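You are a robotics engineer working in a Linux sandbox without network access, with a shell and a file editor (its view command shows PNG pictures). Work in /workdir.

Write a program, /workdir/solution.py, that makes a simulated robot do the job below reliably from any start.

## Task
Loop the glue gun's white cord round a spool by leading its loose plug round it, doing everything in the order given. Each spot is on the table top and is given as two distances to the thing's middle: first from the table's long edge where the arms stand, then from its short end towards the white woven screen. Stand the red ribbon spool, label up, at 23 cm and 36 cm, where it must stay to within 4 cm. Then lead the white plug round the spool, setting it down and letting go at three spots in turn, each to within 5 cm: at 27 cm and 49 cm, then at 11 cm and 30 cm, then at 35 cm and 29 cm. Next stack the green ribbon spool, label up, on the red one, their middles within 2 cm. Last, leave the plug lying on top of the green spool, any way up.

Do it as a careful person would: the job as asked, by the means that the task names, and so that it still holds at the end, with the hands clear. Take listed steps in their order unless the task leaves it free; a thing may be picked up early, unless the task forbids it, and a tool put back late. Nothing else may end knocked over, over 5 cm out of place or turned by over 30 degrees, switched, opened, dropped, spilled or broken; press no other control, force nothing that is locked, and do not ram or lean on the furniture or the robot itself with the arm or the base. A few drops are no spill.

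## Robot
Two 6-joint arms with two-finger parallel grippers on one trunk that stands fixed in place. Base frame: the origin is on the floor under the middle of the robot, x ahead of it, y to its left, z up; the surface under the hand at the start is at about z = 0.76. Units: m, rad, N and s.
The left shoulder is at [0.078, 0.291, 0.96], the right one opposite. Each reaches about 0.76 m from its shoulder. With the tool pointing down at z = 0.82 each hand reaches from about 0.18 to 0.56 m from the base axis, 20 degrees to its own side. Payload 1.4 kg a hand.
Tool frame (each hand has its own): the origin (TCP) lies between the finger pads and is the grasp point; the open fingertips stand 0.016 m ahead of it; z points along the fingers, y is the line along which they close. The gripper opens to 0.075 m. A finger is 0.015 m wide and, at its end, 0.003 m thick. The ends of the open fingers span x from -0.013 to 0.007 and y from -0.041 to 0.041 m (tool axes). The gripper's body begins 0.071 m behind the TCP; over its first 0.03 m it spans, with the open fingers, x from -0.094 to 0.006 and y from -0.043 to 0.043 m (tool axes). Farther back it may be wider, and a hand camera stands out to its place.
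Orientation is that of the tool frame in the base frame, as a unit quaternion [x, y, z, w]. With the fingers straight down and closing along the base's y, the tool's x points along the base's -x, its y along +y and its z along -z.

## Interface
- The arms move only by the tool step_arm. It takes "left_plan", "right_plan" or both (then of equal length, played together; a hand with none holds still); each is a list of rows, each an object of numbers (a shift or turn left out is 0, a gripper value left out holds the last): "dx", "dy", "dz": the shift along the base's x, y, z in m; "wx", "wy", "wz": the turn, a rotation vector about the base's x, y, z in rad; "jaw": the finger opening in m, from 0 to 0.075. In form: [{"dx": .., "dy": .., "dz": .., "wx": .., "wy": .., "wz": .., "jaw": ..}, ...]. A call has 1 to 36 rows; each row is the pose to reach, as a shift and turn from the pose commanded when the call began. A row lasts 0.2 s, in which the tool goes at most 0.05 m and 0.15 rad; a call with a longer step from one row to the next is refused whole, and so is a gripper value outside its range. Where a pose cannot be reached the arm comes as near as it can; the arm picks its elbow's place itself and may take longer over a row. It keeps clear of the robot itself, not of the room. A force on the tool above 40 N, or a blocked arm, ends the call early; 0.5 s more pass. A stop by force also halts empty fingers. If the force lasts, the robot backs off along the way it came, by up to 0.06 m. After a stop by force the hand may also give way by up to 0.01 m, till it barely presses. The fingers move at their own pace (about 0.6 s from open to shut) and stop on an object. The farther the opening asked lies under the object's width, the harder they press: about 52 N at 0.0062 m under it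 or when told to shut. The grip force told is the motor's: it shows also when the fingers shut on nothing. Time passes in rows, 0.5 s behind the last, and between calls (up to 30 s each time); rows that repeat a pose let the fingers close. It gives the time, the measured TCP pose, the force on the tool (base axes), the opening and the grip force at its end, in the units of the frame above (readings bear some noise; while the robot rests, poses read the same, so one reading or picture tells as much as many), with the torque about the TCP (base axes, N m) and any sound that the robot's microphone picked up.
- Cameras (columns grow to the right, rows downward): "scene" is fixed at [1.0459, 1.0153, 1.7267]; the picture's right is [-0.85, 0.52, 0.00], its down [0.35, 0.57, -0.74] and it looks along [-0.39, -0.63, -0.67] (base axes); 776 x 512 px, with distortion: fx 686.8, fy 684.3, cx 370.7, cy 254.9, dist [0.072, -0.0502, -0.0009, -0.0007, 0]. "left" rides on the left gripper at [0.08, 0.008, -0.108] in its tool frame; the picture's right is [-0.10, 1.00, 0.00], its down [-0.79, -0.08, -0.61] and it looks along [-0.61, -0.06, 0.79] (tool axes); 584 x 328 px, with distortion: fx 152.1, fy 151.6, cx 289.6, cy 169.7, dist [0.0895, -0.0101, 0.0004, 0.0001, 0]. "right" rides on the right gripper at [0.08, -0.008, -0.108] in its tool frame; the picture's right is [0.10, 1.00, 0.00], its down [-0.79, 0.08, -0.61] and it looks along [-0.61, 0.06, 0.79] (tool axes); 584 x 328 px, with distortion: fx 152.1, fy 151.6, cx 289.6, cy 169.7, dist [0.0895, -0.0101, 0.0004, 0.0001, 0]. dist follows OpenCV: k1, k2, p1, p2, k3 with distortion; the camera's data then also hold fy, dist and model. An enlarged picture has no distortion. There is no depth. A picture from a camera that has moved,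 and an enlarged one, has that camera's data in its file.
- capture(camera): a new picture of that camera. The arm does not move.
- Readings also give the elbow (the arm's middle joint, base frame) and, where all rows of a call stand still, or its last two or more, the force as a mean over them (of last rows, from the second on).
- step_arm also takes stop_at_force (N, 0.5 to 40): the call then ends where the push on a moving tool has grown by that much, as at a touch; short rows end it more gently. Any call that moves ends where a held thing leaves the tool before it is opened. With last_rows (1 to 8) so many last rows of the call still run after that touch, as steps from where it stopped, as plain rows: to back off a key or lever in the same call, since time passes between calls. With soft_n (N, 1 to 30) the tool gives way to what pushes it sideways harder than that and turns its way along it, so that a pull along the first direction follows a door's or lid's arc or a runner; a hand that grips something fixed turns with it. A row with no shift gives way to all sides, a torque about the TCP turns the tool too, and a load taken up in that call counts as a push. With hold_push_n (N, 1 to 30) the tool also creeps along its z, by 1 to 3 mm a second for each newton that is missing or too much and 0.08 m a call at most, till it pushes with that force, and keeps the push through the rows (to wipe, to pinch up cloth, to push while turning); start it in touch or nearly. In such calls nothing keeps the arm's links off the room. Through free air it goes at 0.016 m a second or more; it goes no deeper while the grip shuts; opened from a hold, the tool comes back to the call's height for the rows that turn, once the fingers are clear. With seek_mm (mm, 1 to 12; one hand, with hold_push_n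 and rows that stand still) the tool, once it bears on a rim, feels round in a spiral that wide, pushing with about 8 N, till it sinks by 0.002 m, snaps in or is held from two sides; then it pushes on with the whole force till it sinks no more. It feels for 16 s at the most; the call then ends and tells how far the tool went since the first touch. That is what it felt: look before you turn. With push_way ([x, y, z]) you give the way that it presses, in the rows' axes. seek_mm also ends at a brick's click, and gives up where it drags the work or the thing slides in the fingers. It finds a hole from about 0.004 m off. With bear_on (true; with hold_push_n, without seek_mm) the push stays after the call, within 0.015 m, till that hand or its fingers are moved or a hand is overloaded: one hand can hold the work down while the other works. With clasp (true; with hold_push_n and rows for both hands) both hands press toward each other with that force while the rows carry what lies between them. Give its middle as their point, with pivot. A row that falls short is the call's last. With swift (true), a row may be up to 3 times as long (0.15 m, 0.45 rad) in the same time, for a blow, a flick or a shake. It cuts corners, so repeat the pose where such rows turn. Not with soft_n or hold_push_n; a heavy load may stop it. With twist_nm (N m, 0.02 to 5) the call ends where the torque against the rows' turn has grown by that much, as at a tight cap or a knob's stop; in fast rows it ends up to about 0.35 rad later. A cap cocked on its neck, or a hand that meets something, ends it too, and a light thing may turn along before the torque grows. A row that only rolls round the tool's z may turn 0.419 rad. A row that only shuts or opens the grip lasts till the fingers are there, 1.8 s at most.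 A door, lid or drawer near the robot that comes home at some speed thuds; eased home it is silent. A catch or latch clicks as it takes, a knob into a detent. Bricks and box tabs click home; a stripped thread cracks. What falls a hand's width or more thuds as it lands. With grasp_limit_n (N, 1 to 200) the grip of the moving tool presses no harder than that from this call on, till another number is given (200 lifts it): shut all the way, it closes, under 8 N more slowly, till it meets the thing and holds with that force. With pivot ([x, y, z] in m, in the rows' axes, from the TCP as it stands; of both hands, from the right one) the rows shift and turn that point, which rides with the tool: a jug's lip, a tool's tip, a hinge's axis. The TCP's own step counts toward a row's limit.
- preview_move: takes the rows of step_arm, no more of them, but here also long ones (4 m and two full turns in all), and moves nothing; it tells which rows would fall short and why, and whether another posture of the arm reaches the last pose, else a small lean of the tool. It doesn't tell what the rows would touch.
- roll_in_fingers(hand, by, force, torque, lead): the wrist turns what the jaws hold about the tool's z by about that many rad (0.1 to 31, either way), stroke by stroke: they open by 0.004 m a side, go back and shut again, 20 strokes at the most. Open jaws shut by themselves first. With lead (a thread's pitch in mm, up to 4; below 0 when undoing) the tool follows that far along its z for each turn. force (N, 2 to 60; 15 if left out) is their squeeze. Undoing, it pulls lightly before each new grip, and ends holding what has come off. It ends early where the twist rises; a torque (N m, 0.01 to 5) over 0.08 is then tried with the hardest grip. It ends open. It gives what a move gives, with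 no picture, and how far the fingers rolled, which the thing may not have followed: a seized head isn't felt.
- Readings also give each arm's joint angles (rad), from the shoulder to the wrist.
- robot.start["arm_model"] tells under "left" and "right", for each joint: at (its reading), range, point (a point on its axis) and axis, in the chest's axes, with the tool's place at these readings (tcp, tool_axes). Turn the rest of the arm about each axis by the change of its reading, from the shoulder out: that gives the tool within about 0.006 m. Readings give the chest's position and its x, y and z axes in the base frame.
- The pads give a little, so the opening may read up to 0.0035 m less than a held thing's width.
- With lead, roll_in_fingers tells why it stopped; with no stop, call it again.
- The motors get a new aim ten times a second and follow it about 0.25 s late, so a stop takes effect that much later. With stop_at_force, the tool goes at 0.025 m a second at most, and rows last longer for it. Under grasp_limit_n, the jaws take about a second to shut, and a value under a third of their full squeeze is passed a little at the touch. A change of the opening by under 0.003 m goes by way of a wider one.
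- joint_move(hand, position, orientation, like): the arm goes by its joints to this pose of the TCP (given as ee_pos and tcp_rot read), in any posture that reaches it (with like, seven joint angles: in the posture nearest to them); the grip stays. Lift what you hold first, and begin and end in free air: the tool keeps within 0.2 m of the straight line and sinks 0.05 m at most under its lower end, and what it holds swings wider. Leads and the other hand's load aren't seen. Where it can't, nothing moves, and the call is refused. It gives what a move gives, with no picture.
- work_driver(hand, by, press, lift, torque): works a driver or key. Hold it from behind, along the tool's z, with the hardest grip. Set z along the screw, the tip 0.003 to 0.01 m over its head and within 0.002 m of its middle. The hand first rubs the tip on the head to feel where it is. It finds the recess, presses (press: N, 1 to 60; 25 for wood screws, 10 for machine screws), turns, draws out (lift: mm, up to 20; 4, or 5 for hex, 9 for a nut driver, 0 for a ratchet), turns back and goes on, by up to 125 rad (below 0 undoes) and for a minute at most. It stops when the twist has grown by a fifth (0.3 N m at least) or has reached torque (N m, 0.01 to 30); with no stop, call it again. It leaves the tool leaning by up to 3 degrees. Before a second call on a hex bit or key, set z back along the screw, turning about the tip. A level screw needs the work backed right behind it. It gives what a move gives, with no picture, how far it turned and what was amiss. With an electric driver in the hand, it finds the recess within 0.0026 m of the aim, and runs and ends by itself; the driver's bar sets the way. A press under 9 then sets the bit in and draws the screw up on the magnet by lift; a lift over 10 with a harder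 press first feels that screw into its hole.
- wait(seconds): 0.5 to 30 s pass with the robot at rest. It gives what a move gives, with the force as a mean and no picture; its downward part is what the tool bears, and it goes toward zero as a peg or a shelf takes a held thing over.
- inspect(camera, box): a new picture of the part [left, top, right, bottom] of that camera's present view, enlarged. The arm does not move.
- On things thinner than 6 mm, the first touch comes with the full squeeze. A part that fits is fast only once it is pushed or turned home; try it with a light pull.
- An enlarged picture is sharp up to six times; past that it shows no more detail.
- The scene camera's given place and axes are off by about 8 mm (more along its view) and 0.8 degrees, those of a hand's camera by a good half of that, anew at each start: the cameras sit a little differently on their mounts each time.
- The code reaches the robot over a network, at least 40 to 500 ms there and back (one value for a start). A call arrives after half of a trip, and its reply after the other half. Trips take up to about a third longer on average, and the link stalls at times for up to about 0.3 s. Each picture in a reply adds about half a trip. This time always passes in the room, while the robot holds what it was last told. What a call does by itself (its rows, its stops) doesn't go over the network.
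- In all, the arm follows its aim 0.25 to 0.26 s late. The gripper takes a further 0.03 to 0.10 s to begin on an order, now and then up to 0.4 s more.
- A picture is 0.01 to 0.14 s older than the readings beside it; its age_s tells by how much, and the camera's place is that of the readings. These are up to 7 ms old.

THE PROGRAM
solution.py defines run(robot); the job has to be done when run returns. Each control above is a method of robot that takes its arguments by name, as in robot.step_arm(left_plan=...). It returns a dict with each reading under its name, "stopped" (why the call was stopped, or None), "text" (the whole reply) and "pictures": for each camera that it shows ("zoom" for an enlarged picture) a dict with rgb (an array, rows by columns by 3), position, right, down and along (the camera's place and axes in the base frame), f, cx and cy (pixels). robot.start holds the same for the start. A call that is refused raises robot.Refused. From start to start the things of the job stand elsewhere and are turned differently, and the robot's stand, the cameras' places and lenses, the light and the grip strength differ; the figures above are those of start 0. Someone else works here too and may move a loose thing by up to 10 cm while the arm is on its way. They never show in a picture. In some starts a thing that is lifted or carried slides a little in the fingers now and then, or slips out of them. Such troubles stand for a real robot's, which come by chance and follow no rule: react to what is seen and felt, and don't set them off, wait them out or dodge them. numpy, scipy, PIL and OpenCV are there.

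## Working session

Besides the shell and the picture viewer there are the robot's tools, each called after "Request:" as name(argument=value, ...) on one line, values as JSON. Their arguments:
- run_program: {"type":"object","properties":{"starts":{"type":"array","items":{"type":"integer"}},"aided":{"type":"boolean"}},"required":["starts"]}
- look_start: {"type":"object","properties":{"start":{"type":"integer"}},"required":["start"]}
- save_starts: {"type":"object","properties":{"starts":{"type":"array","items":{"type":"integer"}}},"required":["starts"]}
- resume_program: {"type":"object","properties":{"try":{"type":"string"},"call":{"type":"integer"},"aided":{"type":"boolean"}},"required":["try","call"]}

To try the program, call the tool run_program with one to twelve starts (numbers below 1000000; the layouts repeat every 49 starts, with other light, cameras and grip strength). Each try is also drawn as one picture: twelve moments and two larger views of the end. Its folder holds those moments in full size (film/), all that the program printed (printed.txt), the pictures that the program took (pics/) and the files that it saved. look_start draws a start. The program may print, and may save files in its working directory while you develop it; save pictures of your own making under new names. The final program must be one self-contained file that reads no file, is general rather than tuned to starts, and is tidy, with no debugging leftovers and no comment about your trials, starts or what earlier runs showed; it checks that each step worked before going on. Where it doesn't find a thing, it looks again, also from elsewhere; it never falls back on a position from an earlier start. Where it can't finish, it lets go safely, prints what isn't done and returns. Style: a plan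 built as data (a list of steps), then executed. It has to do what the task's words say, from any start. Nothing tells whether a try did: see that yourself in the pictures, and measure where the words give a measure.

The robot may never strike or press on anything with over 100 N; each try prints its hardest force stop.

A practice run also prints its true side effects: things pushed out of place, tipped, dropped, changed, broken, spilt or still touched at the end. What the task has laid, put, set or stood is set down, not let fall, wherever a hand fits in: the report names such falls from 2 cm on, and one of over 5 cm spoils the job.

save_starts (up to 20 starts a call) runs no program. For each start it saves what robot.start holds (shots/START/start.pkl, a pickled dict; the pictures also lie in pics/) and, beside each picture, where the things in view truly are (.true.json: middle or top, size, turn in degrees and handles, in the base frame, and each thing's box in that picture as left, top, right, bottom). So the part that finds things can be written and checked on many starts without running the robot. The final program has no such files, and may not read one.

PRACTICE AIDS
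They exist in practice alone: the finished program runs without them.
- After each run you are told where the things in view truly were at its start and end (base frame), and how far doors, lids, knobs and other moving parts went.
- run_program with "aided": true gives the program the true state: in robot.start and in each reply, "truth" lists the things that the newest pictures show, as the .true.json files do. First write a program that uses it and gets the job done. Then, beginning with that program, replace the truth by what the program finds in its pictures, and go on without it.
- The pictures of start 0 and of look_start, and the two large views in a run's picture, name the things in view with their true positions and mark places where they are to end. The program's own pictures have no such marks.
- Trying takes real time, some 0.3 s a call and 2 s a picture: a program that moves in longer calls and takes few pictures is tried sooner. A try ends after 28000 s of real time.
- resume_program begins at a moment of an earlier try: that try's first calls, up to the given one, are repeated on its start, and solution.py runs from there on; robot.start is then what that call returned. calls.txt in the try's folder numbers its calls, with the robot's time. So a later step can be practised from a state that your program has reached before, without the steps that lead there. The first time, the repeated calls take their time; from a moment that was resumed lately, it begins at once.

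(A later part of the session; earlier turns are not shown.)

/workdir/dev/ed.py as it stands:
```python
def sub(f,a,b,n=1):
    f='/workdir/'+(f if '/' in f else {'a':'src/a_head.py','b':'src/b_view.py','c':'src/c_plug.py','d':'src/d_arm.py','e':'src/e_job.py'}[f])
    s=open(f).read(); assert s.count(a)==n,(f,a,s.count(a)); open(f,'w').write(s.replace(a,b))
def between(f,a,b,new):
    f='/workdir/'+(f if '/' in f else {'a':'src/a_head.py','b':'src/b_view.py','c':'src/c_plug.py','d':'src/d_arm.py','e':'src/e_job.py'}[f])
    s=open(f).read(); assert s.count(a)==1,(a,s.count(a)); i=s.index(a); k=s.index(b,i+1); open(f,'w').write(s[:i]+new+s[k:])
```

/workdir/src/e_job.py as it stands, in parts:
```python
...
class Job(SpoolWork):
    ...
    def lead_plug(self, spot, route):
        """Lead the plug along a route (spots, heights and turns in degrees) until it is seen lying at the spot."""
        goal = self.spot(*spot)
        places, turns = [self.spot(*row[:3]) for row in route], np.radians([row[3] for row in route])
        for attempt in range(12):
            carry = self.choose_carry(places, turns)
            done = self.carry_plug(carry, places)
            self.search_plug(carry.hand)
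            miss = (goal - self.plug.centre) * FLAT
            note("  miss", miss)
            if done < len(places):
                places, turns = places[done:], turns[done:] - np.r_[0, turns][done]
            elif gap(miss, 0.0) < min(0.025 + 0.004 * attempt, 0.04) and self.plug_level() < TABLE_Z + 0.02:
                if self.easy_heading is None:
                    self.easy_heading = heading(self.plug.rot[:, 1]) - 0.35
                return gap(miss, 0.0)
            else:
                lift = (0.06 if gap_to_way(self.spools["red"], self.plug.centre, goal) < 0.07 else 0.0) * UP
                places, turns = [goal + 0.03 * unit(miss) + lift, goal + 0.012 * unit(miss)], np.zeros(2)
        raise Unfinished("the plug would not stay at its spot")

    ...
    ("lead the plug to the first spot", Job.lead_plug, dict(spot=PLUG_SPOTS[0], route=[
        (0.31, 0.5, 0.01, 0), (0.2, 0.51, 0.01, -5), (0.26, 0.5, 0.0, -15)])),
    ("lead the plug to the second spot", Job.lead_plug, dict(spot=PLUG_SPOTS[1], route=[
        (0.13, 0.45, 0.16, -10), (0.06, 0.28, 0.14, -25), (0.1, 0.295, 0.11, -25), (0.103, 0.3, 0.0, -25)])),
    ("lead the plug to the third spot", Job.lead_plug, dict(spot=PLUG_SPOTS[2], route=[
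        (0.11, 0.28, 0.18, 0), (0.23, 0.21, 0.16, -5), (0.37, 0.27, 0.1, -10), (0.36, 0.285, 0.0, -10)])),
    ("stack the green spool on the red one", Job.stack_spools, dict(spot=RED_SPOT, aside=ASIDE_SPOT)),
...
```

```bash
cd /workdir/dev; python3 - <<'E'
from ed import *
sub('e',"min(0.025 + 0.004 * attempt, 0.04)","min(0.022 + 0.003 * attempt, 0.04)")
sub('e',"(0.2, 0.51, 0.01, -5), (0.26, 0.5, 0.0, -15)","(0.2, 0.51, 0.01, -5), (0.26, 0.495, 0.0, -15)")
sub('e',"(0.37, 0.27, 0.1, -10), (0.36, 0.285, 0.0, -10)","(0.365, 0.27, 0.1, -10), (0.353, 0.287, 0.0, -10)")
sub('e',"(0.1, 0.295, 0.11, -25), (0.103, 0.3, 0.0, -25)","(0.105, 0.295, 0.11, -25), (0.107, 0.3, 0.0, -25)")
E
cd ..; ./build.sh dev/x.py; cat src/c_plug.py | head -120; python3 - <<'E'
used=set(list(range(50))+[51,59,61,63,65,66,72,74,76,79,82,84,90,95,97,115,205,207,209,211,215,217,220,222,224,228,297,300,302,314,323,325,328,330,332,334,336,338,997,1025,1027,5000,7777,12345,23456,34567,45678,67890,78901,89012])
cur=[1,115,5,59,65,66,7,72,76,82,205,207,209,211,215,217,220,222,224,228,297,300,302,314,323,325,328,330,332,334,336,338,997,1025,1027,5000,7777,12345,23456,34567,45678,67890,78901,89012]
c={s%49 for s in cur}; print(sorted(set(range(49))-c))
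E
```

```text
# The plug's own axes: x across its pins, y along its cord, z from the pins to its back. Origin: its body's middle.
PLUG_HALF, PLUG_ROUND = np.array([0.015, 0.017, 0.011]), 0.006
PIN_PLACE, PIN_RADIUS, PIN_LENGTH = 0.0095, 0.002, 0.019
SLEEVE_RADIUS, SLEEVE_LENGTH, CORD_RADIUS = 0.0042, 0.0155, 0.0019
Plug = namedtuple("Plug", "score centre rot")
PLUG_FAINT, PLUG_SURE = 0.12, 0.24  # the least scores of a plug in one picture and, as a mean, in two

# What a part's outline gains from an edge along it (two layers), pays for its length and gains from a whiter inside.
BODY_WEIGHTS, LEAD_WEIGHTS, PIN_WEIGHTS = np.float32([(1, 1, cost, white, white) for cost, white in
                                                      ((0.48, 0.28), (0.7, 0.68), (0.42, 0.0))])


def plug_rods():
    """The plug as short round rods: middle, direction, radius, length, the two faces they join and weights."""
    rods = []

    def add(a, b, radius, count, weights, faces=np.zeros((2, 3))):
        a, b = np.array(a), np.array(b)
        for part in (np.arange(count) + 0.5) / count:
            for side in (-1, 1):
                rods.append((a + part * (b - a), side * unit(b - a), radius, np.linalg.norm(b - a) / count, faces, weights))

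    core = PLUG_HALF - PLUG_ROUND
    for i in range(3):
        along, u, v = np.roll(np.eye(3), -i, axis=0)
        for faces in np.array([(u, v), (u, -v), (-u, v), (-u, -v)]):
            add((faces.sum(0) - 1.2 * along) * core, (faces.sum(0) + 1.2 * along) * core, PLUG_ROUND, 4, BODY_WEIGHTS, faces)
    root, end = PLUG_HALF[1], PLUG_HALF[1] + SLEEVE_LENGTH
    add((0, root, 0), (0, end, 0), SLEEVE_RADIUS, 3, LEAD_WEIGHTS)
    add((0, end, 0), (0, end + 0.01, 0), CORD_RADIUS, 2, LEAD_WEIGHTS)
    for x in (-PIN_PLACE, PIN_PLACE):
        add((x, 0, -PLUG_HALF[2]), (x, 0, -PLUG_HALF[2] - PIN_LENGTH), PIN_RADIUS, 4, PIN_WEIGHTS)
    return [np.array(part, np.float32) for part in zip(*rods)]


def plug_marks():
    """Points on the body's bare faces and on its rounded creases: place, direction (none on a face), faces."""
    middle, way, radius, _, faces, _ = (part[::4] for part in RODS)
    marks = [(m + r * unit(f.sum(0)), w, f) for m, w, r, f in zip(middle, way, radius, faces) if f.any()]
    for face in np.array([(1, 0, 0), (-1, 0, 0), (0, -1, 0), (0, 0, 1)]):
        for a, b in np.mgrid[-1:2, -1:2].reshape(2, -1).T:
            inside = 0.8 * (a * np.roll(face, 1) + b * np.roll(face, 2)) * (PLUG_HALF - PLUG_ROUND)
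            marks.append((face * PLUG_HALF + inside, np.zeros(3), (face, face)))
    return [np.array(part, np.float32) for part in zip(*marks)]


RODS = plug_rods()
MARKS = plug_marks()


def plug_extent(rot, way):
    """How far plugs so turned reach from their middle in a direction."""
    return (RODS[2] + (way @ rot) @ RODS[0].T).max(-1)


def plug_outline(centre, rot, eye):
    """The outline that plugs at these poses show to the eye: points, directions and visible lengths."""
    middle, way, radius, length, faces, _ = RODS
    rot = rot.astype(np.float32)
    sight = unit((eye - centre).astype(np.float32)[:, None] @ rot - middle)
    normal = np.cross(way, sight)
    lengths = length * np.linalg.norm(normal, axis=-1)
    normal = unit(normal + 1e-9)
    points = middle + radius[:, None] * normal
    lengths *= ((normal * faces[:, 0]).sum(-1) >= 0) & ((normal * faces[:, 1]).sum(-1) >= 0)
    slabs = (np.float32([-1, 1])[:, None, None, None] * np.float32(PLUG_HALF - 0.002) - points) / (sight + 1e-9)
    behind = (slabs.min(0).max(-1) < slabs.max(0).min(-1)) & (slabs.max(0).min(-1) > 0) & ~faces.any((1, 2))
    back = np.swapaxes(rot, 1, 2)
    return centre[:, None] + points @ back, way @ back, lengths * ~behind


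class EdgeMap:
    """The sharp edges and the shading of a view, on a plane through a point and square to the line of sight."""

    STEP = 0.0006

    def __init__(self, view, centre, half):
        self.eye, self.half = view.position, round(half / self.STEP)
        sight = unit(centre - self.eye)
        across = unit(np.cross(view.axes[1], sight))
        self.axes = np.array([across, np.cross(sight, across), sight])
        self.focal = np.linalg.norm(centre - self.eye) / self.STEP
        rows, cols = np.mgrid[-self.half:self.half + 1, -self.half:self.half + 1] * self.STEP
        self.points = centre + cols[..., None] * self.axes[0] + rows[..., None] * self.axes[1]
        rgb, shown = view.sample(self.points)
        r, g, b = np.moveaxis(np.log(rgb + 10), 2, 0)
        green = np.maximum(g - (r + b) / 2 - np.percentile(g - (r + b) / 2, 30) - 0.08, 0)
        tone = np.dstack([(r + g + b) / 3, b - r - 2 * green])
        fine, middle, coarse = (np.array(np.gradient(blur(tone, sigma), axis=(0, 1))) for sigma in (0.9, 2.0, 4.0))
        b, a = fine * np.clip(1 - (fine * coarse).sum(0) / ((fine * fine).sum(0) + 1e-9), 0, 1)
        aa, bb, ab = (a * a).sum(2), (b * b).sum(2), (a * b).sum(2)
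        noise = max(2.5 * np.sqrt(np.median((aa + bb)[shown])), 0.003) if shown.any() else 1.0
        norm = np.maximum(aa + bb, 0.8 * ndimage.maximum_filter(aa + bb, 3)) + noise ** 2
        b, a = middle[..., 1] / np.sqrt((middle[..., 1] ** 2).sum(0) + 0.008 ** 2)
        layers = [(aa - bb) / norm, 2 * ab / norm, np.ones_like(norm), a, b]
        self.sharp = blur(np.where(shown[..., None], np.dstack(layers), [0, 0, 0.8, 0, 0]), 0.55)
        self.soft = blur(self.sharp, 1.5) * np.float32([1.4, 1.4, 1, 1.2, 1.2])
        b, a = middle[..., 0]
        norm = a * a + b * b + 0.007 ** 2
        self.shade = np.dstack([(a * a - b * b) / norm, 2 * a * b / norm, 0.5 - (a * a + b * b) / norm])
        self.shade = (self.shade * shown[..., None]).astype(np.float32)

    def pixels(self, points):
        local = (points - self.eye) @ self.axes.T
        return (local[..., :2] / local[..., 2:] * self.focal + self.half).astype(np.float32)

    def lines(self, points, ways):
        """Pixels of short lines, and their directions in the map."""
        pixels = self.pixels(points)
        return pixels, heading(self.pixels(points + 0.002 * ways) - pixels)

    @staticmethod
    def factors(angle):
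        """What turns the map's layers into the evidence for an outline with this direction."""
        return np.stack([-np.cos(2 * angle), -np.sin(2 * angle), -np.ones_like(angle), np.sin(angle), -np.cos(angle)], -1)

    def outline(self, centre, rot):
        """Pixels along the outlines of plugs at these poses, with their directions and their weights."""
        points, ways, lengths = plug_outline(centre, rot, self.eye)
        kept = np.argsort(-lengths, axis=1)[:, :56]
[0, 4, 12, 14, 18, 30, 37, 39, 41, 43, 48]
```

Request:
run_program(starts=[102900,110254,122512,147014,196018,245030,294037,343039,392041,441043,490048,539047], aided=true)

```text
start 102900: the program ran to its end; ended at 927 s after 559 calls; force stops 0; side effects: none; picture: runs/035_start102900/film.png
truly, at the start (base frame, m): ribbon spool middle [0.499, -0.042, 0.777], turned 89.0 degrees; craft table far end top [0.55, 0.23, 0.76], turned 0.0 degrees; glue gun plug middle [0.61, -0.019, 0.78], turned 156.0 degrees; craft table top [0.66, -0.5, 0.76], turned 0.0 degrees; ribbon spool middle [0.334, -0.108, 0.777], turned 39.0 degrees; small wooden block middle [0.25, -0.33, 0.765], turned 0.0 degrees; small wooden block middle [0.33, -0.33, 0.765], turned 0.0 degrees; small wooden block middle [0.41, -0.33, 0.765], turned 0.0 degrees; craft adhesive tube middle [0.52, -0.23, 0.771], turned 90.0 degrees; adhesive tube cap middle [0.582, -0.23, 0.779], turned 90.0 degrees; small wooden block middle [0.45, -0.41, 0.765], turned 0.0 degrees; wooden plaque middle [0.55, -0.33, 0.767], turned 0.0 degrees
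truly, at the end (base frame, m): ribbon spool middle [0.428, 0.095, 0.777], turned 156.0 degrees; craft table far end top [0.55, 0.23, 0.76], turned 0.0 degrees; glue gun plug middle [0.544, 0.164, 0.78], turned 151.0 degrees; craft table top [0.66, -0.5, 0.76], turned 0.0 degrees; ribbon spool middle [0.429, 0.369, 0.777], turned 109.0 degrees; candle holder middle [0.318, -0.506, 0.822], turned 0.0 degrees; small wooden block middle [0.25, -0.33, 0.765], turned 0.0 degrees; round glass plate middle [0.32, -0.51, 0.762], turned 0.0 degrees; small wooden block middle [0.33, -0.33, 0.765], turned 0.0 degrees; small wooden block middle [0.41, -0.33, 0.765], turned 0.0 degrees; small wooden block middle [0.45, -0.41, 0.765], turned 0.0 degrees; square base board middle [0.545, -0.47, 0.766], turned 0.0 degrees; wooden plaque middle [0.55, -0.33, 0.767], turned 0.0 degrees; craft adhesive tube middle [0.52, -0.23, 0.771], turned 90.0 degrees; wooden slat middle [0.237, -0.82, 0.773], turned 90.0 degrees; wooden slat middle [0.286, -0.82, 0.773], turned 90.0 degrees
truly, parts that move: glue gun stand turns from 0 (shut) to 120 (open) degrees: -0 at the start, -0 to -0 on the way, -0 at the end; glue gun trigger turns from 0 (shut) to 20 (open) degrees: -0 at the start, -0 to -0 on the way, -0 at the end; loaded glue stick slides from 0 (shut) to 134 (open) mm: 0 at the start, 0 to 0 on the way, 0 at the end; glue gun switch slides from 0 (shut) to 9 (open) mm: 9 at the start, 9 to 9 on the way, 9 at the end
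UNFINISHED the red spool would not stand in its place

start 110254: the program ran to its end; ended at 568 s after 365 calls; force stops 0; side effects: none; picture: runs/035_start110254/film.png
truly, at the start (base frame, m): ribbon spool middle [0.446, -0.085, 0.777], turned 168.0 degrees; craft table far end top [0.55, 0.23, 0.76], turned 0.0 degrees; glue gun plug middle [0.58, -0.019, 0.78], turned -122.0 degrees; craft table top [0.66, -0.5, 0.76], turned 0.0 degrees; ribbon spool middle [0.296, -0.237, 0.777], turned -157.0 degrees; small wooden block middle [0.33, -0.33, 0.765], turned 0.0 degrees; small wooden block middle [0.25, -0.33, 0.765], turned 0.0 degrees; small wooden block middle [0.41, -0.33, 0.765], turned 0.0 degrees; craft adhesive tube middle [0.52, -0.23, 0.771], turned 90.0 degrees; adhesive tube cap middle [0.582, -0.23, 0.779], turned 90.0 degrees; wooden plaque middle [0.55, -0.33, 0.767], turned 0.0 degrees; small wooden block middle [0.45, -0.41, 0.765], turned 0.0 degrees; candle holder middle [0.318, -0.506, 0.822], turned 0.0 degrees; round glass plate middle [0.32, -0.51, 0.762], turned 0.0 degrees
truly, at the end (base frame, m): ribbon spool middle [0.418, 0.107, 0.777], turned -173.0 degrees; craft table far end top [0.55, 0.23, 0.76], turned 0.0 degrees; glue gun plug middle [0.428, 0.11, 0.845], turned -120.0 degrees; craft table top [0.66, -0.5, 0.76], turned 0.0 degrees; ribbon spool middle [0.422, 0.107, 0.811], turned -139.0 degrees; candle holder middle [0.318, -0.506, 0.822], turned 0.0 degrees; round glass plate middle [0.32, -0.51, 0.762], turned 0.0 degrees; small wooden block middle [0.25, -0.33, 0.765], turned 0.0 degrees; small wooden block middle [0.33, -0.33, 0.765], turned 0.0 degrees; small wooden block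 middle [0.41, -0.33, 0.765], turned 0.0 degrees; small wooden block middle [0.45, -0.41, 0.765], turned 0.0 degrees; square base board middle [0.545, -0.47, 0.766], turned 0.0 degrees; wooden slat middle [0.237, -0.82, 0.773], turned 90.0 degrees; wooden plaque middle [0.55, -0.33, 0.767], turned 0.0 degrees; wooden slat middle [0.286, -0.82, 0.773], turned 90.0 degrees; wooden slat middle [0.337, -0.82, 0.773], turned 90.0 degrees
truly, parts that move: glue gun stand turns from 0 (shut) to 120 (open) degrees: -0 at the start, -0 to -0 on the way, -0 at the end; loaded glue stick slides from 0 (shut) to 134 (open) mm: 0 at the start, 0 to 0 on the way, 0 at the end; glue gun trigger turns from 0 (shut) to 20 (open) degrees: -0 at the start, -0 to -0 on the way, -0 at the end

start 122512: the program ran to its end; ended at 673 s after 434 calls; force stops 0; side effects: none; picture: runs/035_start122512/film.png
truly, at the start (base frame, m): ribbon spool middle [0.472, -0.045, 0.777], turned -101.0 degrees; craft table far end top [0.55, 0.23, 0.76], turned 0.0 degrees; glue gun plug middle [0.641, -0.007, 0.78], turned -8.0 degrees; craft table top [0.66, -0.5, 0.76], turned 0.0 degrees; ribbon spool middle [0.34, -0.15, 0.777], turned -117.0 degrees; small wooden block middle [0.33, -0.33, 0.765], turned 0.0 degrees; small wooden block middle [0.41, -0.33, 0.765], turned 0.0 degrees; craft adhesive tube middle [0.52, -0.23, 0.771], turned 90.0 degrees; small wooden block middle [0.25, -0.33, 0.765], turned 0.0 degrees; adhesive tube cap middle [0.582, -0.23, 0.779], turned 90.0 degrees; small wooden block middle [0.45, -0.41, 0.765], turned 0.0 degrees; wooden plaque middle [0.55, -0.33, 0.767], turned 0.0 degrees; candle holder middle [0.318, -0.506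, 0.822], turned 0.0 degrees; round glass plate middle [0.32, -0.51, 0.762], turned 0.0 degrees; square base board middle [0.545, -0.47, 0.766], turned 0.0 degrees; wooden slat middle [0.723, -0.13, 0.773], turned 90.0 degrees
truly, at the end (base frame, m): ribbon spool middle [0.425, 0.09, 0.777], turned -89.0 degrees; craft table far end top [0.55, 0.23, 0.76], turned 0.0 degrees; glue gun plug middle [0.418, 0.097, 0.845], turned -15.0 degrees; craft table top [0.66, -0.5, 0.76], turned 0.0 degrees; ribbon spool middle [0.423, 0.096, 0.811], turned -115.0 degrees; candle holder middle [0.318, -0.506, 0.822], turned 0.0 degrees; small wooden block middle [0.25, -0.33, 0.765], turned 0.0 degrees; round glass plate middle [0.32, -0.51, 0.762], turned 0.0 degrees; small wooden block middle [0.33, -0.33, 0.765], turned 0.0 degrees; small wooden block middle [0.41, -0.33, 0.765], turned 0.0 degrees; small wooden block middle [0.45, -0.41, 0.765], turned 0.0 degrees; square base board middle [0.545, -0.47, 0.766], turned 0.0 degrees; wooden plaque middle [0.55, -0.33, 0.767], turned 0.0 degrees; craft adhesive tube middle [0.52, -0.23, 0.771], turned 90.0 degrees; wooden slat middle [0.237, -0.82, 0.773], turned 90.0 degrees; wooden slat middle [0.286, -0.82, 0.773], turned 90.0 degrees
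truly, parts that move: loaded glue stick slides from 0 (shut) to 134 (open) mm: 0 at the start, 0 to 0 on the way, 0 at the end; glue gun trigger turns from 0 (shut) to 20 (open) degrees: -0 at the start, -0 to -0 on the way, -0 at the end; glue gun stand turns from 0 (shut) to 120 (open) degrees: -0 at the start, -0 to -0 on the way, -0 at the end; front screen wing turns from 0 (shut) to 80 (open) degrees: 0 at the start, 0 to 0 on the way, 0 at the end

start 147014: the program ran to its end; ended at 758 s after 480 calls; force stops 0; side effects: none; picture: runs/035_start147014/film.png
truly, at the start (base frame, m): ribbon spool middle [0.495, -0.02, 0.777], turned 10.0 degrees; craft table far end top [0.6, 0.28, 0.76], turned 0.0 degrees; glue gun plug middle [0.685, -0.003, 0.78], turned -133.0 degrees; craft table top [0.71, -0.45, 0.76], turned 0.0 degrees; ribbon spool middle [0.369, -0.161, 0.777], turned 29.0 degrees; small wooden block middle [0.3, -0.28, 0.765], turned 0.0 degrees; small wooden block middle [0.38, -0.28, 0.765], turned 0.0 degrees; small wooden block middle [0.46, -0.28, 0.765], turned 0.0 degrees; craft adhesive tube middle [0.57, -0.18, 0.771], turned 90.0 degrees; candle holder middle [0.368, -0.456, 0.822], turned 0.0 degrees; small wooden block middle [0.5, -0.36, 0.765], turned 0.0 degrees; adhesive tube cap middle [0.632, -0.18, 0.779], turned 90.0 degrees; round glass plate middle [0.37, -0.46, 0.762], turned 0.0 degrees; wooden plaque middle [0.6, -0.28, 0.767], turned 0.0 degrees
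truly, at the end (base frame, m): ribbon spool middle [0.495, 0.137, 0.777], turned 27.0 degrees; craft table far end top [0.6, 0.28, 0.76], turned 0.0 degrees; glue gun plug middle [0.475, 0.156, 0.838], turned -134.0 degrees; craft table top [0.71, -0.45, 0.76], turned 0.0 degrees; ribbon spool middle [0.497, 0.132, 0.811], turned 62.0 degrees; candle holder middle [0.368, -0.456, 0.822], turned 0.0 degrees; round glass plate middle [0.37, -0.46, 0.762], turned 0.0 degrees; small wooden block middle [0.3, -0.28, 0.765], turned 0.0 degrees; small wooden block middle [0.38, -0.28, 0.765], turned 0.0 degrees; small wooden block middle [0.5, -0.36, 0.765], turned 0.0 degrees; small wooden block middle [0.46, -0.28, 0.765], turned 0.0 degrees; wooden slat middle [0.287, -0.77, 0.773], turned 90.0 degrees; wooden slat middle [0.336, -0.77, 0.773], turned 90.0 degrees; wooden slat middle [0.387, -0.77, 0.773], turned 90.0 degrees; square base board middle [0.595, -0.42, 0.766], turned 0.0 degrees
truly, parts that move: glue gun stand turns from 0 (shut) to 120 (open) degrees: -0 at the start, -0 to -0 on the way, -0 at the end; glue gun trigger turns from 0 (shut) to 20 (open) degrees: -0 at the start, -0 to -0 on the way, -0 at the end; loaded glue stick slides from 0 (shut) to 134 (open) mm: 0 at the start, 0 to 0 on the way, 0 at the end; glue gun switch slides from 0 (shut) to 9 (open) mm: 9 at the start, 9 to 9 on the way, 9 at the end

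start 196018: the program ran to its end; ended at 585 s after 374 calls; force stops 0; side effects: none; picture: runs/035_start196018/film.png
truly, at the start (base frame, m): ribbon spool middle [0.459, -0.041, 0.777], turned -6.0 degrees; craft table far end top [0.5, 0.23, 0.76], turned 0.0 degrees; glue gun plug middle [0.551, -0.002, 0.78], turned 128.0 degrees; craft table top [0.61, -0.5, 0.76], turned 0.0 degrees; ribbon spool middle [0.211, -0.061, 0.777], turned -19.0 degrees; craft adhesive tube middle [0.47, -0.23, 0.771], turned 90.0 degrees; small wooden block middle [0.28, -0.33, 0.765], turned 0.0 degrees; small wooden block middle [0.36, -0.33, 0.765], turned 0.0 degrees; adhesive tube cap middle [0.532, -0.23, 0.779], turned 90.0 degrees; small wooden block middle [0.2, -0.33, 0.765], turned 0.0 degrees; wooden plaque middle [0.5, -0.33, 0.767], turned 0.0 degrees; small wooden block middle [0.4, -0.41, 0.765], turned 0.0 degrees; wooden slat middle [0.673, -0.13, 0.773], turned 90.0 degrees; candle holder middle [0.268, -0.506, 0.822], turned 0.0 degrees; round glass plate middle [0.27, -0.51, 0.762], turned 0.0 degrees; square base board middle [0.495, -0.47, 0.766], turned 0.0 degrees
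truly, at the end (base frame, m): ribbon spool middle [0.38, 0.108, 0.777], turned 11.0 degrees; craft table far end top [0.5, 0.23, 0.76], turned 0.0 degrees; glue gun plug middle [0.5, 0.154, 0.78], turned 141.0 degrees; craft table top [0.61, -0.5, 0.76], turned 0.0 degrees; ribbon spool middle [0.396, 0.359, 0.777], turned 50.0 degrees; candle holder middle [0.268, -0.506, 0.822], turned 0.0 degrees; round glass plate middle [0.27, -0.51, 0.762], turned 0.0 degrees; small wooden block middle [0.2, -0.33, 0.765], turned 0.0 degrees; small wooden block middle [0.28, -0.33, 0.765], turned 0.0 degrees; small wooden block middle [0.4, -0.41, 0.765], turned 0.0 degrees; small wooden block middle [0.36, -0.33, 0.765], turned 0.0 degrees; square base board middle [0.495, -0.47, 0.766], turned 0.0 degrees; wooden plaque middle [0.5, -0.33, 0.767], turned 0.0 degrees; paint brush middle [0.512, -0.6, 0.767], turned -17.0 degrees; craft adhesive tube middle [0.47, -0.23, 0.771], turned 90.0 degrees; stir stick middle [0.488, -0.678, 0.761], turned 14.0 degrees
truly, parts that move: glue gun stand turns from 0 (shut) to 120 (open) degrees: -0 at the start, -0 to -0 on the way, -0 at the end; glue gun trigger turns from 0 (shut) to 20 (open) degrees: -0 at the start, -0 to -0 on the way, -0 at the end; loaded glue stick slides from 0 (shut) to 134 (open) mm: 0 at the start, 0 to 0 on the way, 0 at the end; glue gun switch slides from 0 (shut) to 9 (open) mm: 9 at the start, 9 to 9 on the way, 9 at the end
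UNFINISHED the green spool would not stand on the red one

start 245030: the program ran to its end; ended at 638 s after 408 calls; force stops 0; side effects: none; picture: runs/035_start245030/film.png
truly, at the start (base frame, m): ribbon spool middle [0.505, 0.011, 0.777], turned -92.0 degrees; craft table far end top [0.55, 0.28, 0.76], turned 0.0 degrees; glue gun plug middle [0.664, 0.049, 0.78], turned -5.0 degrees; craft table top [0.66, -0.45, 0.76], turned 0.0 degrees; ribbon spool middle [0.279, -0.043, 0.777], turned 35.0 degrees; small wooden block middle [0.25, -0.28, 0.765], turned 0.0 degrees; small wooden block middle [0.33, -0.28, 0.765], turned 0.0 degrees; small wooden block middle [0.41, -0.28, 0.765], turned 0.0 degrees; craft adhesive tube middle [0.52, -0.18, 0.771], turned 90.0 degrees; adhesive tube cap middle [0.582, -0.18, 0.779], turned 90.0 degrees; small wooden block middle [0.45, -0.36, 0.765], turned 0.0 degrees; candle holder middle [0.318, -0.456, 0.822], turned 0.0 degrees; wooden plaque middle [0.55, -0.28, 0.767], turned 0.0 degrees; round glass plate middle [0.32, -0.46, 0.762], turned 0.0 degrees
truly, at the end (base frame, m): ribbon spool middle [0.429, 0.131, 0.777], turned -65.0 degrees; craft table far end top [0.55, 0.28, 0.76], turned 0.0 degrees; glue gun plug middle [0.425, 0.114, 0.847], turned -25.0 degrees; craft table top [0.66, -0.45, 0.76], turned 0.0 degrees; ribbon spool middle [0.431, 0.125, 0.811], turned 72.0 degrees; candle holder middle [0.318, -0.456, 0.822], turned 0.0 degrees; round glass plate middle [0.32, -0.46, 0.762], turned 0.0 degrees; small wooden block middle [0.25, -0.28, 0.765], turned 0.0 degrees; small wooden block middle [0.33, -0.28, 0.765], turned 0.0 degrees; small wooden block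 middle [0.45, -0.36, 0.765], turned 0.0 degrees; small wooden block middle [0.41, -0.28, 0.765], turned 0.0 degrees; wooden slat middle [0.237, -0.77, 0.773], turned 90.0 degrees; wooden slat middle [0.286, -0.77, 0.773], turned 90.0 degrees; square base board middle [0.545, -0.42, 0.766], turned 0.0 degrees; wooden slat middle [0.337, -0.77, 0.773], turned 90.0 degrees; paint brush middle [0.562, -0.55, 0.767], turned -17.0 degrees
truly, parts that move: glue gun stand turns from 0 (shut) to 120 (open) degrees: -0 at the start, -0 to -0 on the way, -0 at the end; glue gun trigger turns from 0 (shut) to 20 (open) degrees: -0 at the start, -0 to -0 on the way, -0 at the end; loaded glue stick slides from 0 (shut) to 134 (open) mm: 0 at the start, 0 to 0 on the way, 0 at the end

start 294037: the program ran to its end; ended at 1070 s after 537 calls; force stops 0; side effects: none; picture: runs/035_start294037/film.png
truly, at the start (base frame, m): ribbon spool middle [0.514, -0.05, 0.777], turned -114.0 degrees; craft table far end top [0.55, 0.28, 0.76], turned 0.0 degrees; glue gun plug middle [0.549, 0.037, 0.78], turned 92.0 degrees; craft table top [0.66, -0.45, 0.76], turned 0.0 degrees; ribbon spool middle [0.273, -0.145, 0.777], turned -137.0 degrees; candle holder middle [0.318, -0.456, 0.822], turned 0.0 degrees; round glass plate middle [0.32, -0.46, 0.762], turned 0.0 degrees; small wooden block middle [0.25, -0.28, 0.765], turned 0.0 degrees; small wooden block middle [0.33, -0.28, 0.765], turned 0.0 degrees; small wooden block middle [0.45, -0.36, 0.765], turned 0.0 degrees; small wooden block middle [0.41, -0.28, 0.765], turned 0.0 degrees; square base board middle [0.545, -0.42, 0.766], turned 0.0 degrees; paint brush middle [0.562, -0.55,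 0.767], turned -17.0 degrees; wooden slat middle [0.286, -0.77, 0.773], turned 90.0 degrees; wooden plaque middle [0.55, -0.28, 0.767], turned 0.0 degrees; wooden slat middle [0.237, -0.77, 0.773], turned 90.0 degrees
truly, at the end (base frame, m): ribbon spool middle [0.431, 0.143, 0.777], turned -103.0 degrees; craft table far end top [0.55, 0.28, 0.76], turned 0.0 degrees; glue gun plug middle [0.467, 0.147, 0.84], turned 75.0 degrees; craft table top [0.66, -0.45, 0.76], turned 0.0 degrees; ribbon spool middle [0.434, 0.141, 0.811], turned -109.0 degrees; candle holder middle [0.318, -0.456, 0.822], turned 0.0 degrees; round glass plate middle [0.32, -0.46, 0.762], turned 0.0 degrees; small wooden block middle [0.25, -0.28, 0.765], turned 0.0 degrees; small wooden block middle [0.33, -0.28, 0.765], turned 0.0 degrees; small wooden block middle [0.45, -0.36, 0.765], turned 0.0 degrees; small wooden block middle [0.41, -0.28, 0.765], turned 0.0 degrees; wooden slat middle [0.237, -0.77, 0.773], turned 90.0 degrees; wooden slat middle [0.286, -0.77, 0.773], turned 90.0 degrees; square base board middle [0.545, -0.42, 0.766], turned 0.0 degrees; wooden slat middle [0.337, -0.77, 0.773], turned 90.0 degrees; paint brush middle [0.562, -0.55, 0.767], turned -17.0 degrees
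truly, parts that move: glue gun stand turns from 0 (shut) to 120 (open) degrees: -0 at the start, -0 to -0 on the way, -0 at the end; glue gun trigger turns from 0 (shut) to 20 (open) degrees: -0 at the start, -0 to -0 on the way, -0 at the end; loaded glue stick slides from 0 (shut) to 134 (open) mm: 0 at the start, 0 to 0 on the way, 0 at the end; glue gun switch slides from 0 (shut) to 9 (open) mm: 9 at the start, 9 to 9 on the way, 9 at the end
UNFINISHED the plug was not found

start 343039: the program ran to its end; ended at 614 s after 377 calls; force stops 0; side effects: none; picture: runs/035_start343039/film.png
truly, at the start (base frame, m): ribbon spool middle [0.497, -0.1, 0.777], turned 95.0 degrees; craft table far end top [0.6, 0.28, 0.76], turned 0.0 degrees; glue gun plug middle [0.611, 0.042, 0.78], turned 162.0 degrees; craft table top [0.71, -0.45, 0.76], turned 0.0 degrees; ribbon spool middle [0.355, -0.124, 0.777], turned 172.0 degrees; small wooden block middle [0.38, -0.28, 0.765], turned 0.0 degrees; small wooden block middle [0.3, -0.28, 0.765], turned 0.0 degrees; small wooden block middle [0.46, -0.28, 0.765], turned 0.0 degrees; craft adhesive tube middle [0.57, -0.18, 0.771], turned 90.0 degrees; small wooden block middle [0.5, -0.36, 0.765], turned 0.0 degrees; candle holder middle [0.368, -0.456, 0.822], turned 0.0 degrees; wooden plaque middle [0.6, -0.28, 0.767], turned 0.0 degrees; adhesive tube cap middle [0.632, -0.18, 0.779], turned 90.0 degrees; round glass plate middle [0.37, -0.46, 0.762], turned 0.0 degrees; square base board middle [0.595, -0.42, 0.766], turned 0.0 degrees
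truly, at the end (base frame, m): ribbon spool middle [0.478, 0.124, 0.777], turned 115.0 degrees; craft table far end top [0.6, 0.28, 0.76], turned 0.0 degrees; glue gun plug middle [0.47, 0.124, 0.844], turned 166.0 degrees; craft table top [0.71, -0.45, 0.76], turned 0.0 degrees; ribbon spool middle [0.478, 0.124, 0.811], turned -164.0 degrees; candle holder middle [0.368, -0.456, 0.822], turned 0.0 degrees; round glass plate middle [0.37, -0.46, 0.762], turned 0.0 degrees; small wooden block middle [0.3, -0.28, 0.765], turned 0.0 degrees; small wooden block middle [0.38, -0.28, 0.765], turned 0.0 degrees; small wooden block middle [0.46, -0.28, 0.765], turned 0.0 degrees; small wooden block middle [0.5, -0.36, 0.765], turned 0.0 degrees; wooden slat middle [0.287, -0.77, 0.773], turned 90.0 degrees; wooden slat middle [0.336, -0.77, 0.773], turned 90.0 degrees; wooden slat middle [0.387, -0.77, 0.773], turned 90.0 degrees; square base board middle [0.595, -0.42, 0.766], turned 0.0 degrees
truly, parts that move: glue gun stand turns from 0 (shut) to 120 (open) degrees: -0 at the start, -0 to -0 on the way, -0 at the end; loaded glue stick slides from 0 (shut) to 134 (open) mm: 0 at the start, 0 to 0 on the way, 0 at the end; glue gun trigger turns from 0 (shut) to 20 (open) degrees: -0 at the start, -0 to -0 on the way, -0 at the end

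start 392041: the program ran to its end; ended at 776 s after 418 calls; force stops 0; side effects: none; picture: runs/035_start392041/film.png
truly, at the start (base frame, m): ribbon spool middle [0.594, -0.035, 0.777], turned 90.0 degrees; craft table far end top [0.6, 0.28, 0.76], turned 0.0 degrees; glue gun plug middle [0.682, 0.038, 0.78], turned -57.0 degrees; craft table top [0.71, -0.45, 0.76], turned 0.0 degrees; ribbon spool middle [0.333, -0.103, 0.777], turned -96.0 degrees; candle holder middle [0.368, -0.456, 0.822], turned 0.0 degrees; round glass plate middle [0.37, -0.46, 0.762], turned 0.0 degrees; small wooden block middle [0.3, -0.28, 0.765], turned 0.0 degrees; small wooden block middle [0.38, -0.28, 0.765], turned 0.0 degrees; small wooden block middle [0.5, -0.36, 0.765], turned 0.0 degrees; small wooden block middle [0.46, -0.28, 0.765], turned 0.0 degrees; wooden slat middle [0.287, -0.77, 0.773], turned 90.0 degrees; square base board middle [0.595, -0.42, 0.766], turned 0.0 degrees; wooden slat middle [0.336, -0.77, 0.773], turned 90.0 degrees; wooden slat middle [0.387, -0.77, 0.773], turned 90.0 degrees; paint brush middle [0.612, -0.55, 0.767], turned -17.0 degrees
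truly, at the end (base frame, m): ribbon spool middle [0.481, 0.125, 0.777], turned 110.0 degrees; craft table far end top [0.6, 0.28, 0.76], turned 0.0 degrees; glue gun plug middle [0.483, 0.114, 0.847], turned -48.0 degrees; craft table top [0.71, -0.45, 0.76], turned 0.0 degrees; ribbon spool middle [0.483, 0.123, 0.811], turned -67.0 degrees; candle holder middle [0.368, -0.456, 0.822], turned 0.0 degrees; round glass plate middle [0.37, -0.46, 0.762], turned 0.0 degrees; small wooden block middle [0.3, -0.28, 0.765], turned 0.0 degrees; small wooden block middle [0.38, -0.28, 0.765], turned 0.0 degrees; small wooden block middle [0.46, -0.28, 0.765], turned 0.0 degrees; small wooden block middle [0.5, -0.36, 0.765], turned 0.0 degrees; wooden slat middle [0.287, -0.77, 0.773], turned 90.0 degrees; wooden slat middle [0.336, -0.77, 0.773], turned 90.0 degrees; wooden slat middle [0.387, -0.77, 0.773], turned 90.0 degrees; square base board middle [0.595, -0.42, 0.766], turned 0.0 degrees
truly, parts that move: glue gun stand turns from 0 (shut) to 120 (open) degrees: -0 at the start, -0 to -0 on the way, -0 at the end; glue gun trigger turns from 0 (shut) to 20 (open) degrees: -0 at the start, -0 to -0 on the way, -0 at the end; loaded glue stick slides from 0 (shut) to 134 (open) mm: 0 at the start, 0 to 0 on the way, 0 at the end; glue gun switch slides from 0 (shut) to 9 (open) mm: 9 at the start, 9 to 9 on the way, 9 at the end

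start 441043: the program ran to its end; ended at 644 s after 438 calls; force stops 0; side effects: none; picture: runs/035_start441043/film.png
truly, at the start (base frame, m): ribbon spool middle [0.513, -0.094, 0.777], turned 46.0 degrees; craft table far end top [0.55, 0.23, 0.76], turned 0.0 degrees; glue gun plug middle [0.675, -0.026, 0.78], turned -41.0 degrees; craft table top [0.66, -0.5, 0.76], turned 0.0 degrees; ribbon spool middle [0.292, -0.176, 0.777], turned -105.0 degrees; small wooden block middle [0.33, -0.33, 0.765], turned 0.0 degrees; small wooden block middle [0.25, -0.33, 0.765], turned 0.0 degrees; small wooden block middle [0.41, -0.33, 0.765], turned 0.0 degrees; craft adhesive tube middle [0.52, -0.23, 0.771], turned 90.0 degrees; adhesive tube cap middle [0.582, -0.23, 0.779], turned 90.0 degrees; small wooden block middle [0.45, -0.41, 0.765], turned 0.0 degrees; wooden plaque middle [0.55, -0.33, 0.767], turned 0.0 degrees; candle holder middle [0.318, -0.506, 0.822], turned 0.0 degrees; round glass plate middle [0.32, -0.51, 0.762], turned 0.0 degrees; square base board middle [0.545, -0.47, 0.766], turned 0.0 degrees
truly, at the end (base frame, m): ribbon spool middle [0.424, 0.108, 0.777], turned 68.0 degrees; craft table far end top [0.55, 0.23, 0.76], turned 0.0 degrees; glue gun plug middle [0.44, 0.105, 0.844], turned -43.0 degrees; craft table top [0.66, -0.5, 0.76], turned 0.0 degrees; ribbon spool middle [0.431, 0.106, 0.811], turned -72.0 degrees; candle holder middle [0.318, -0.506, 0.822], turned 0.0 degrees; round glass plate middle [0.32, -0.51, 0.762], turned 0.0 degrees; small wooden block middle [0.25, -0.33, 0.765], turned 0.0 degrees; small wooden block middle [0.33, -0.33, 0.765], turned 0.0 degrees; small wooden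 block middle [0.41, -0.33, 0.765], turned 0.0 degrees; small wooden block middle [0.45, -0.41, 0.765], turned 0.0 degrees; square base board middle [0.545, -0.47, 0.766], turned 0.0 degrees; wooden plaque middle [0.55, -0.33, 0.767], turned 0.0 degrees; wooden slat middle [0.237, -0.82, 0.773], turned 90.0 degrees; wooden slat middle [0.286, -0.82, 0.773], turned 90.0 degrees; craft adhesive tube middle [0.52, -0.23, 0.771], turned 90.0 degrees
truly, parts that move: glue gun stand turns from 0 (shut) to 120 (open) degrees: -0 at the start, -0 to -0 on the way, -0 at the end; loaded glue stick slides from 0 (shut) to 134 (open) mm: 0 at the start, 0 to 0 on the way, 0 at the end; glue gun trigger turns from 0 (shut) to 20 (open) degrees: -0 at the start, -0 to -0 on the way, -0 at the end

start 490048: the program ran to its end; ended at 571 s after 351 calls; force stops 0; side effects: none; picture: runs/035_start490048/film.png
truly, at the start (base frame, m): ribbon spool middle [0.502, -0.005, 0.777], turned -158.0 degrees; craft table far end top [0.55, 0.28, 0.76], turned 0.0 degrees; glue gun plug middle [0.646, 0.033, 0.78], turned -146.0 degrees; craft table top [0.66, -0.45, 0.76], turned 0.0 degrees; ribbon spool middle [0.299, -0.159, 0.777], turned -121.0 degrees; small wooden block middle [0.33, -0.28, 0.765], turned 0.0 degrees; small wooden block middle [0.25, -0.28, 0.765], turned 0.0 degrees; small wooden block middle [0.41, -0.28, 0.765], turned 0.0 degrees; craft adhesive tube middle [0.52, -0.18, 0.771], turned 90.0 degrees; adhesive tube cap middle [0.582, -0.18, 0.779], turned 90.0 degrees; small wooden block middle [0.45, -0.36, 0.765], turned 0.0 degrees; wooden plaque middle [0.55, -0.28, 0.767], turned 0.0 degrees; candle holder middle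 [0.318, -0.456, 0.822], turned 0.0 degrees; round glass plate middle [0.32, -0.46, 0.762], turned 0.0 degrees; square base board middle [0.545, -0.42, 0.766], turned 0.0 degrees
truly, at the end (base frame, m): ribbon spool middle [0.429, 0.132, 0.777], turned -144.0 degrees; craft table far end top [0.55, 0.28, 0.76], turned 0.0 degrees; glue gun plug middle [0.432, 0.128, 0.844], turned -139.0 degrees; craft table top [0.66, -0.45, 0.76], turned 0.0 degrees; ribbon spool middle [0.431, 0.13, 0.811], turned -87.0 degrees; candle holder middle [0.318, -0.456, 0.822], turned 0.0 degrees; round glass plate middle [0.32, -0.46, 0.762], turned 0.0 degrees; small wooden block middle [0.25, -0.28, 0.765], turned 0.0 degrees; small wooden block middle [0.33, -0.28, 0.765], turned 0.0 degrees; small wooden block middle [0.45, -0.36, 0.765], turned 0.0 degrees; small wooden block middle [0.41, -0.28, 0.765], turned 0.0 degrees; wooden slat middle [0.237, -0.77, 0.773], turned 90.0 degrees; wooden slat middle [0.286, -0.77, 0.773], turned 90.0 degrees; square base board middle [0.545, -0.42, 0.766], turned 0.0 degrees; wooden slat middle [0.337, -0.77, 0.773], turned 90.0 degrees; paint brush middle [0.562, -0.55, 0.767], turned -17.0 degrees
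truly, parts that move: glue gun stand turns from 0 (shut) to 120 (open) degrees: -0 at the start, -0 to -0 on the way, -0 at the end; glue gun trigger turns from 0 (shut) to 20 (open) degrees: -0 at the start, -0 to -0 on the way, -0 at the end; loaded glue stick slides from 0 (shut) to 134 (open) mm: 0 at the start, 0 to 0 on the way, 0 at the end; glue gun switch slides from 0 (shut) to 9 (open) mm: 9 at the start, 9 to 9 on the way, 9 at the end

start 539047: the program ran to its end; ended at 618 s after 383 calls; force stops 0; side effects: none; picture: runs/035_start539047/film.png
truly, at the start (base frame, m): ribbon spool middle [0.496, -0.083, 0.777], turned -98.0 degrees; craft table far end top [0.6, 0.23, 0.76], turned 0.0 degrees; glue gun plug middle [0.591, -0.055, 0.78], turned -149.0 degrees; craft table top [0.71, -0.5, 0.76], turned 0.0 degrees; ribbon spool middle [0.35, -0.197, 0.777], turned -174.0 degrees; small wooden block middle [0.3, -0.33, 0.765], turned 0.0 degrees; small wooden block middle [0.38, -0.33, 0.765], turned 0.0 degrees; small wooden block middle [0.46, -0.33, 0.765], turned 0.0 degrees; craft adhesive tube middle [0.57, -0.23, 0.771], turned 90.0 degrees; small wooden block middle [0.5, -0.41, 0.765], turned 0.0 degrees; candle holder middle [0.368, -0.506, 0.822], turned 0.0 degrees; adhesive tube cap middle [0.632, -0.23, 0.779], turned 90.0 degrees; wooden plaque middle [0.6, -0.33, 0.767], turned 0.0 degrees; round glass plate middle [0.37, -0.51, 0.762], turned 0.0 degrees; square base board middle [0.595, -0.47, 0.766], turned 0.0 degrees
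truly, at the end (base frame, m): ribbon spool middle [0.487, 0.098, 0.777], turned -90.0 degrees; craft table far end top [0.6, 0.23, 0.76], turned 0.0 degrees; glue gun plug middle [0.507, 0.101, 0.844], turned -156.0 degrees; craft table top [0.71, -0.5, 0.76], turned 0.0 degrees; ribbon spool middle [0.495, 0.099, 0.811], turned -139.0 degrees; candle holder middle [0.368, -0.506, 0.822], turned 0.0 degrees; small wooden block middle [0.3, -0.33, 0.765], turned 0.0 degrees; round glass plate middle [0.37, -0.51, 0.762], turned 0.0 degrees; small wooden block middle [0.38, -0.33, 0.765], turned 0.0 degrees; small wooden block middle [0.46, -0.33, 0.765], turned 0.0 degrees; small wooden block middle [0.5, -0.41, 0.765], turned 0.0 degrees; wooden slat middle [0.287, -0.82, 0.773], turned 90.0 degrees; front screen wing middle [0.044, 0.812, 0.847], turned to 0.0 degrees (shut 0.0, open 80.0); wooden slat middle [0.336, -0.82, 0.773], turned 90.0 degrees; square base board middle [0.595, -0.47, 0.766], turned 0.0 degrees
truly, parts that move: front screen wing turns from 0 (shut) to 80 (open) degrees: 0 at the start, 0 to 0 on the way, 0 at the end; glue gun stand turns from 0 (shut) to 120 (open) degrees: -0 at the start, -0 to -0 on the way, -0 at the end; loaded glue stick slides from 0 (shut) to 134 (open) mm: 0 at the start, 0 to 0 on the way, 0 at the end; glue gun trigger turns from 0 (shut) to 20 (open) degrees: -0 at the start, -0 to -0 on the way, -0 at the end
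```

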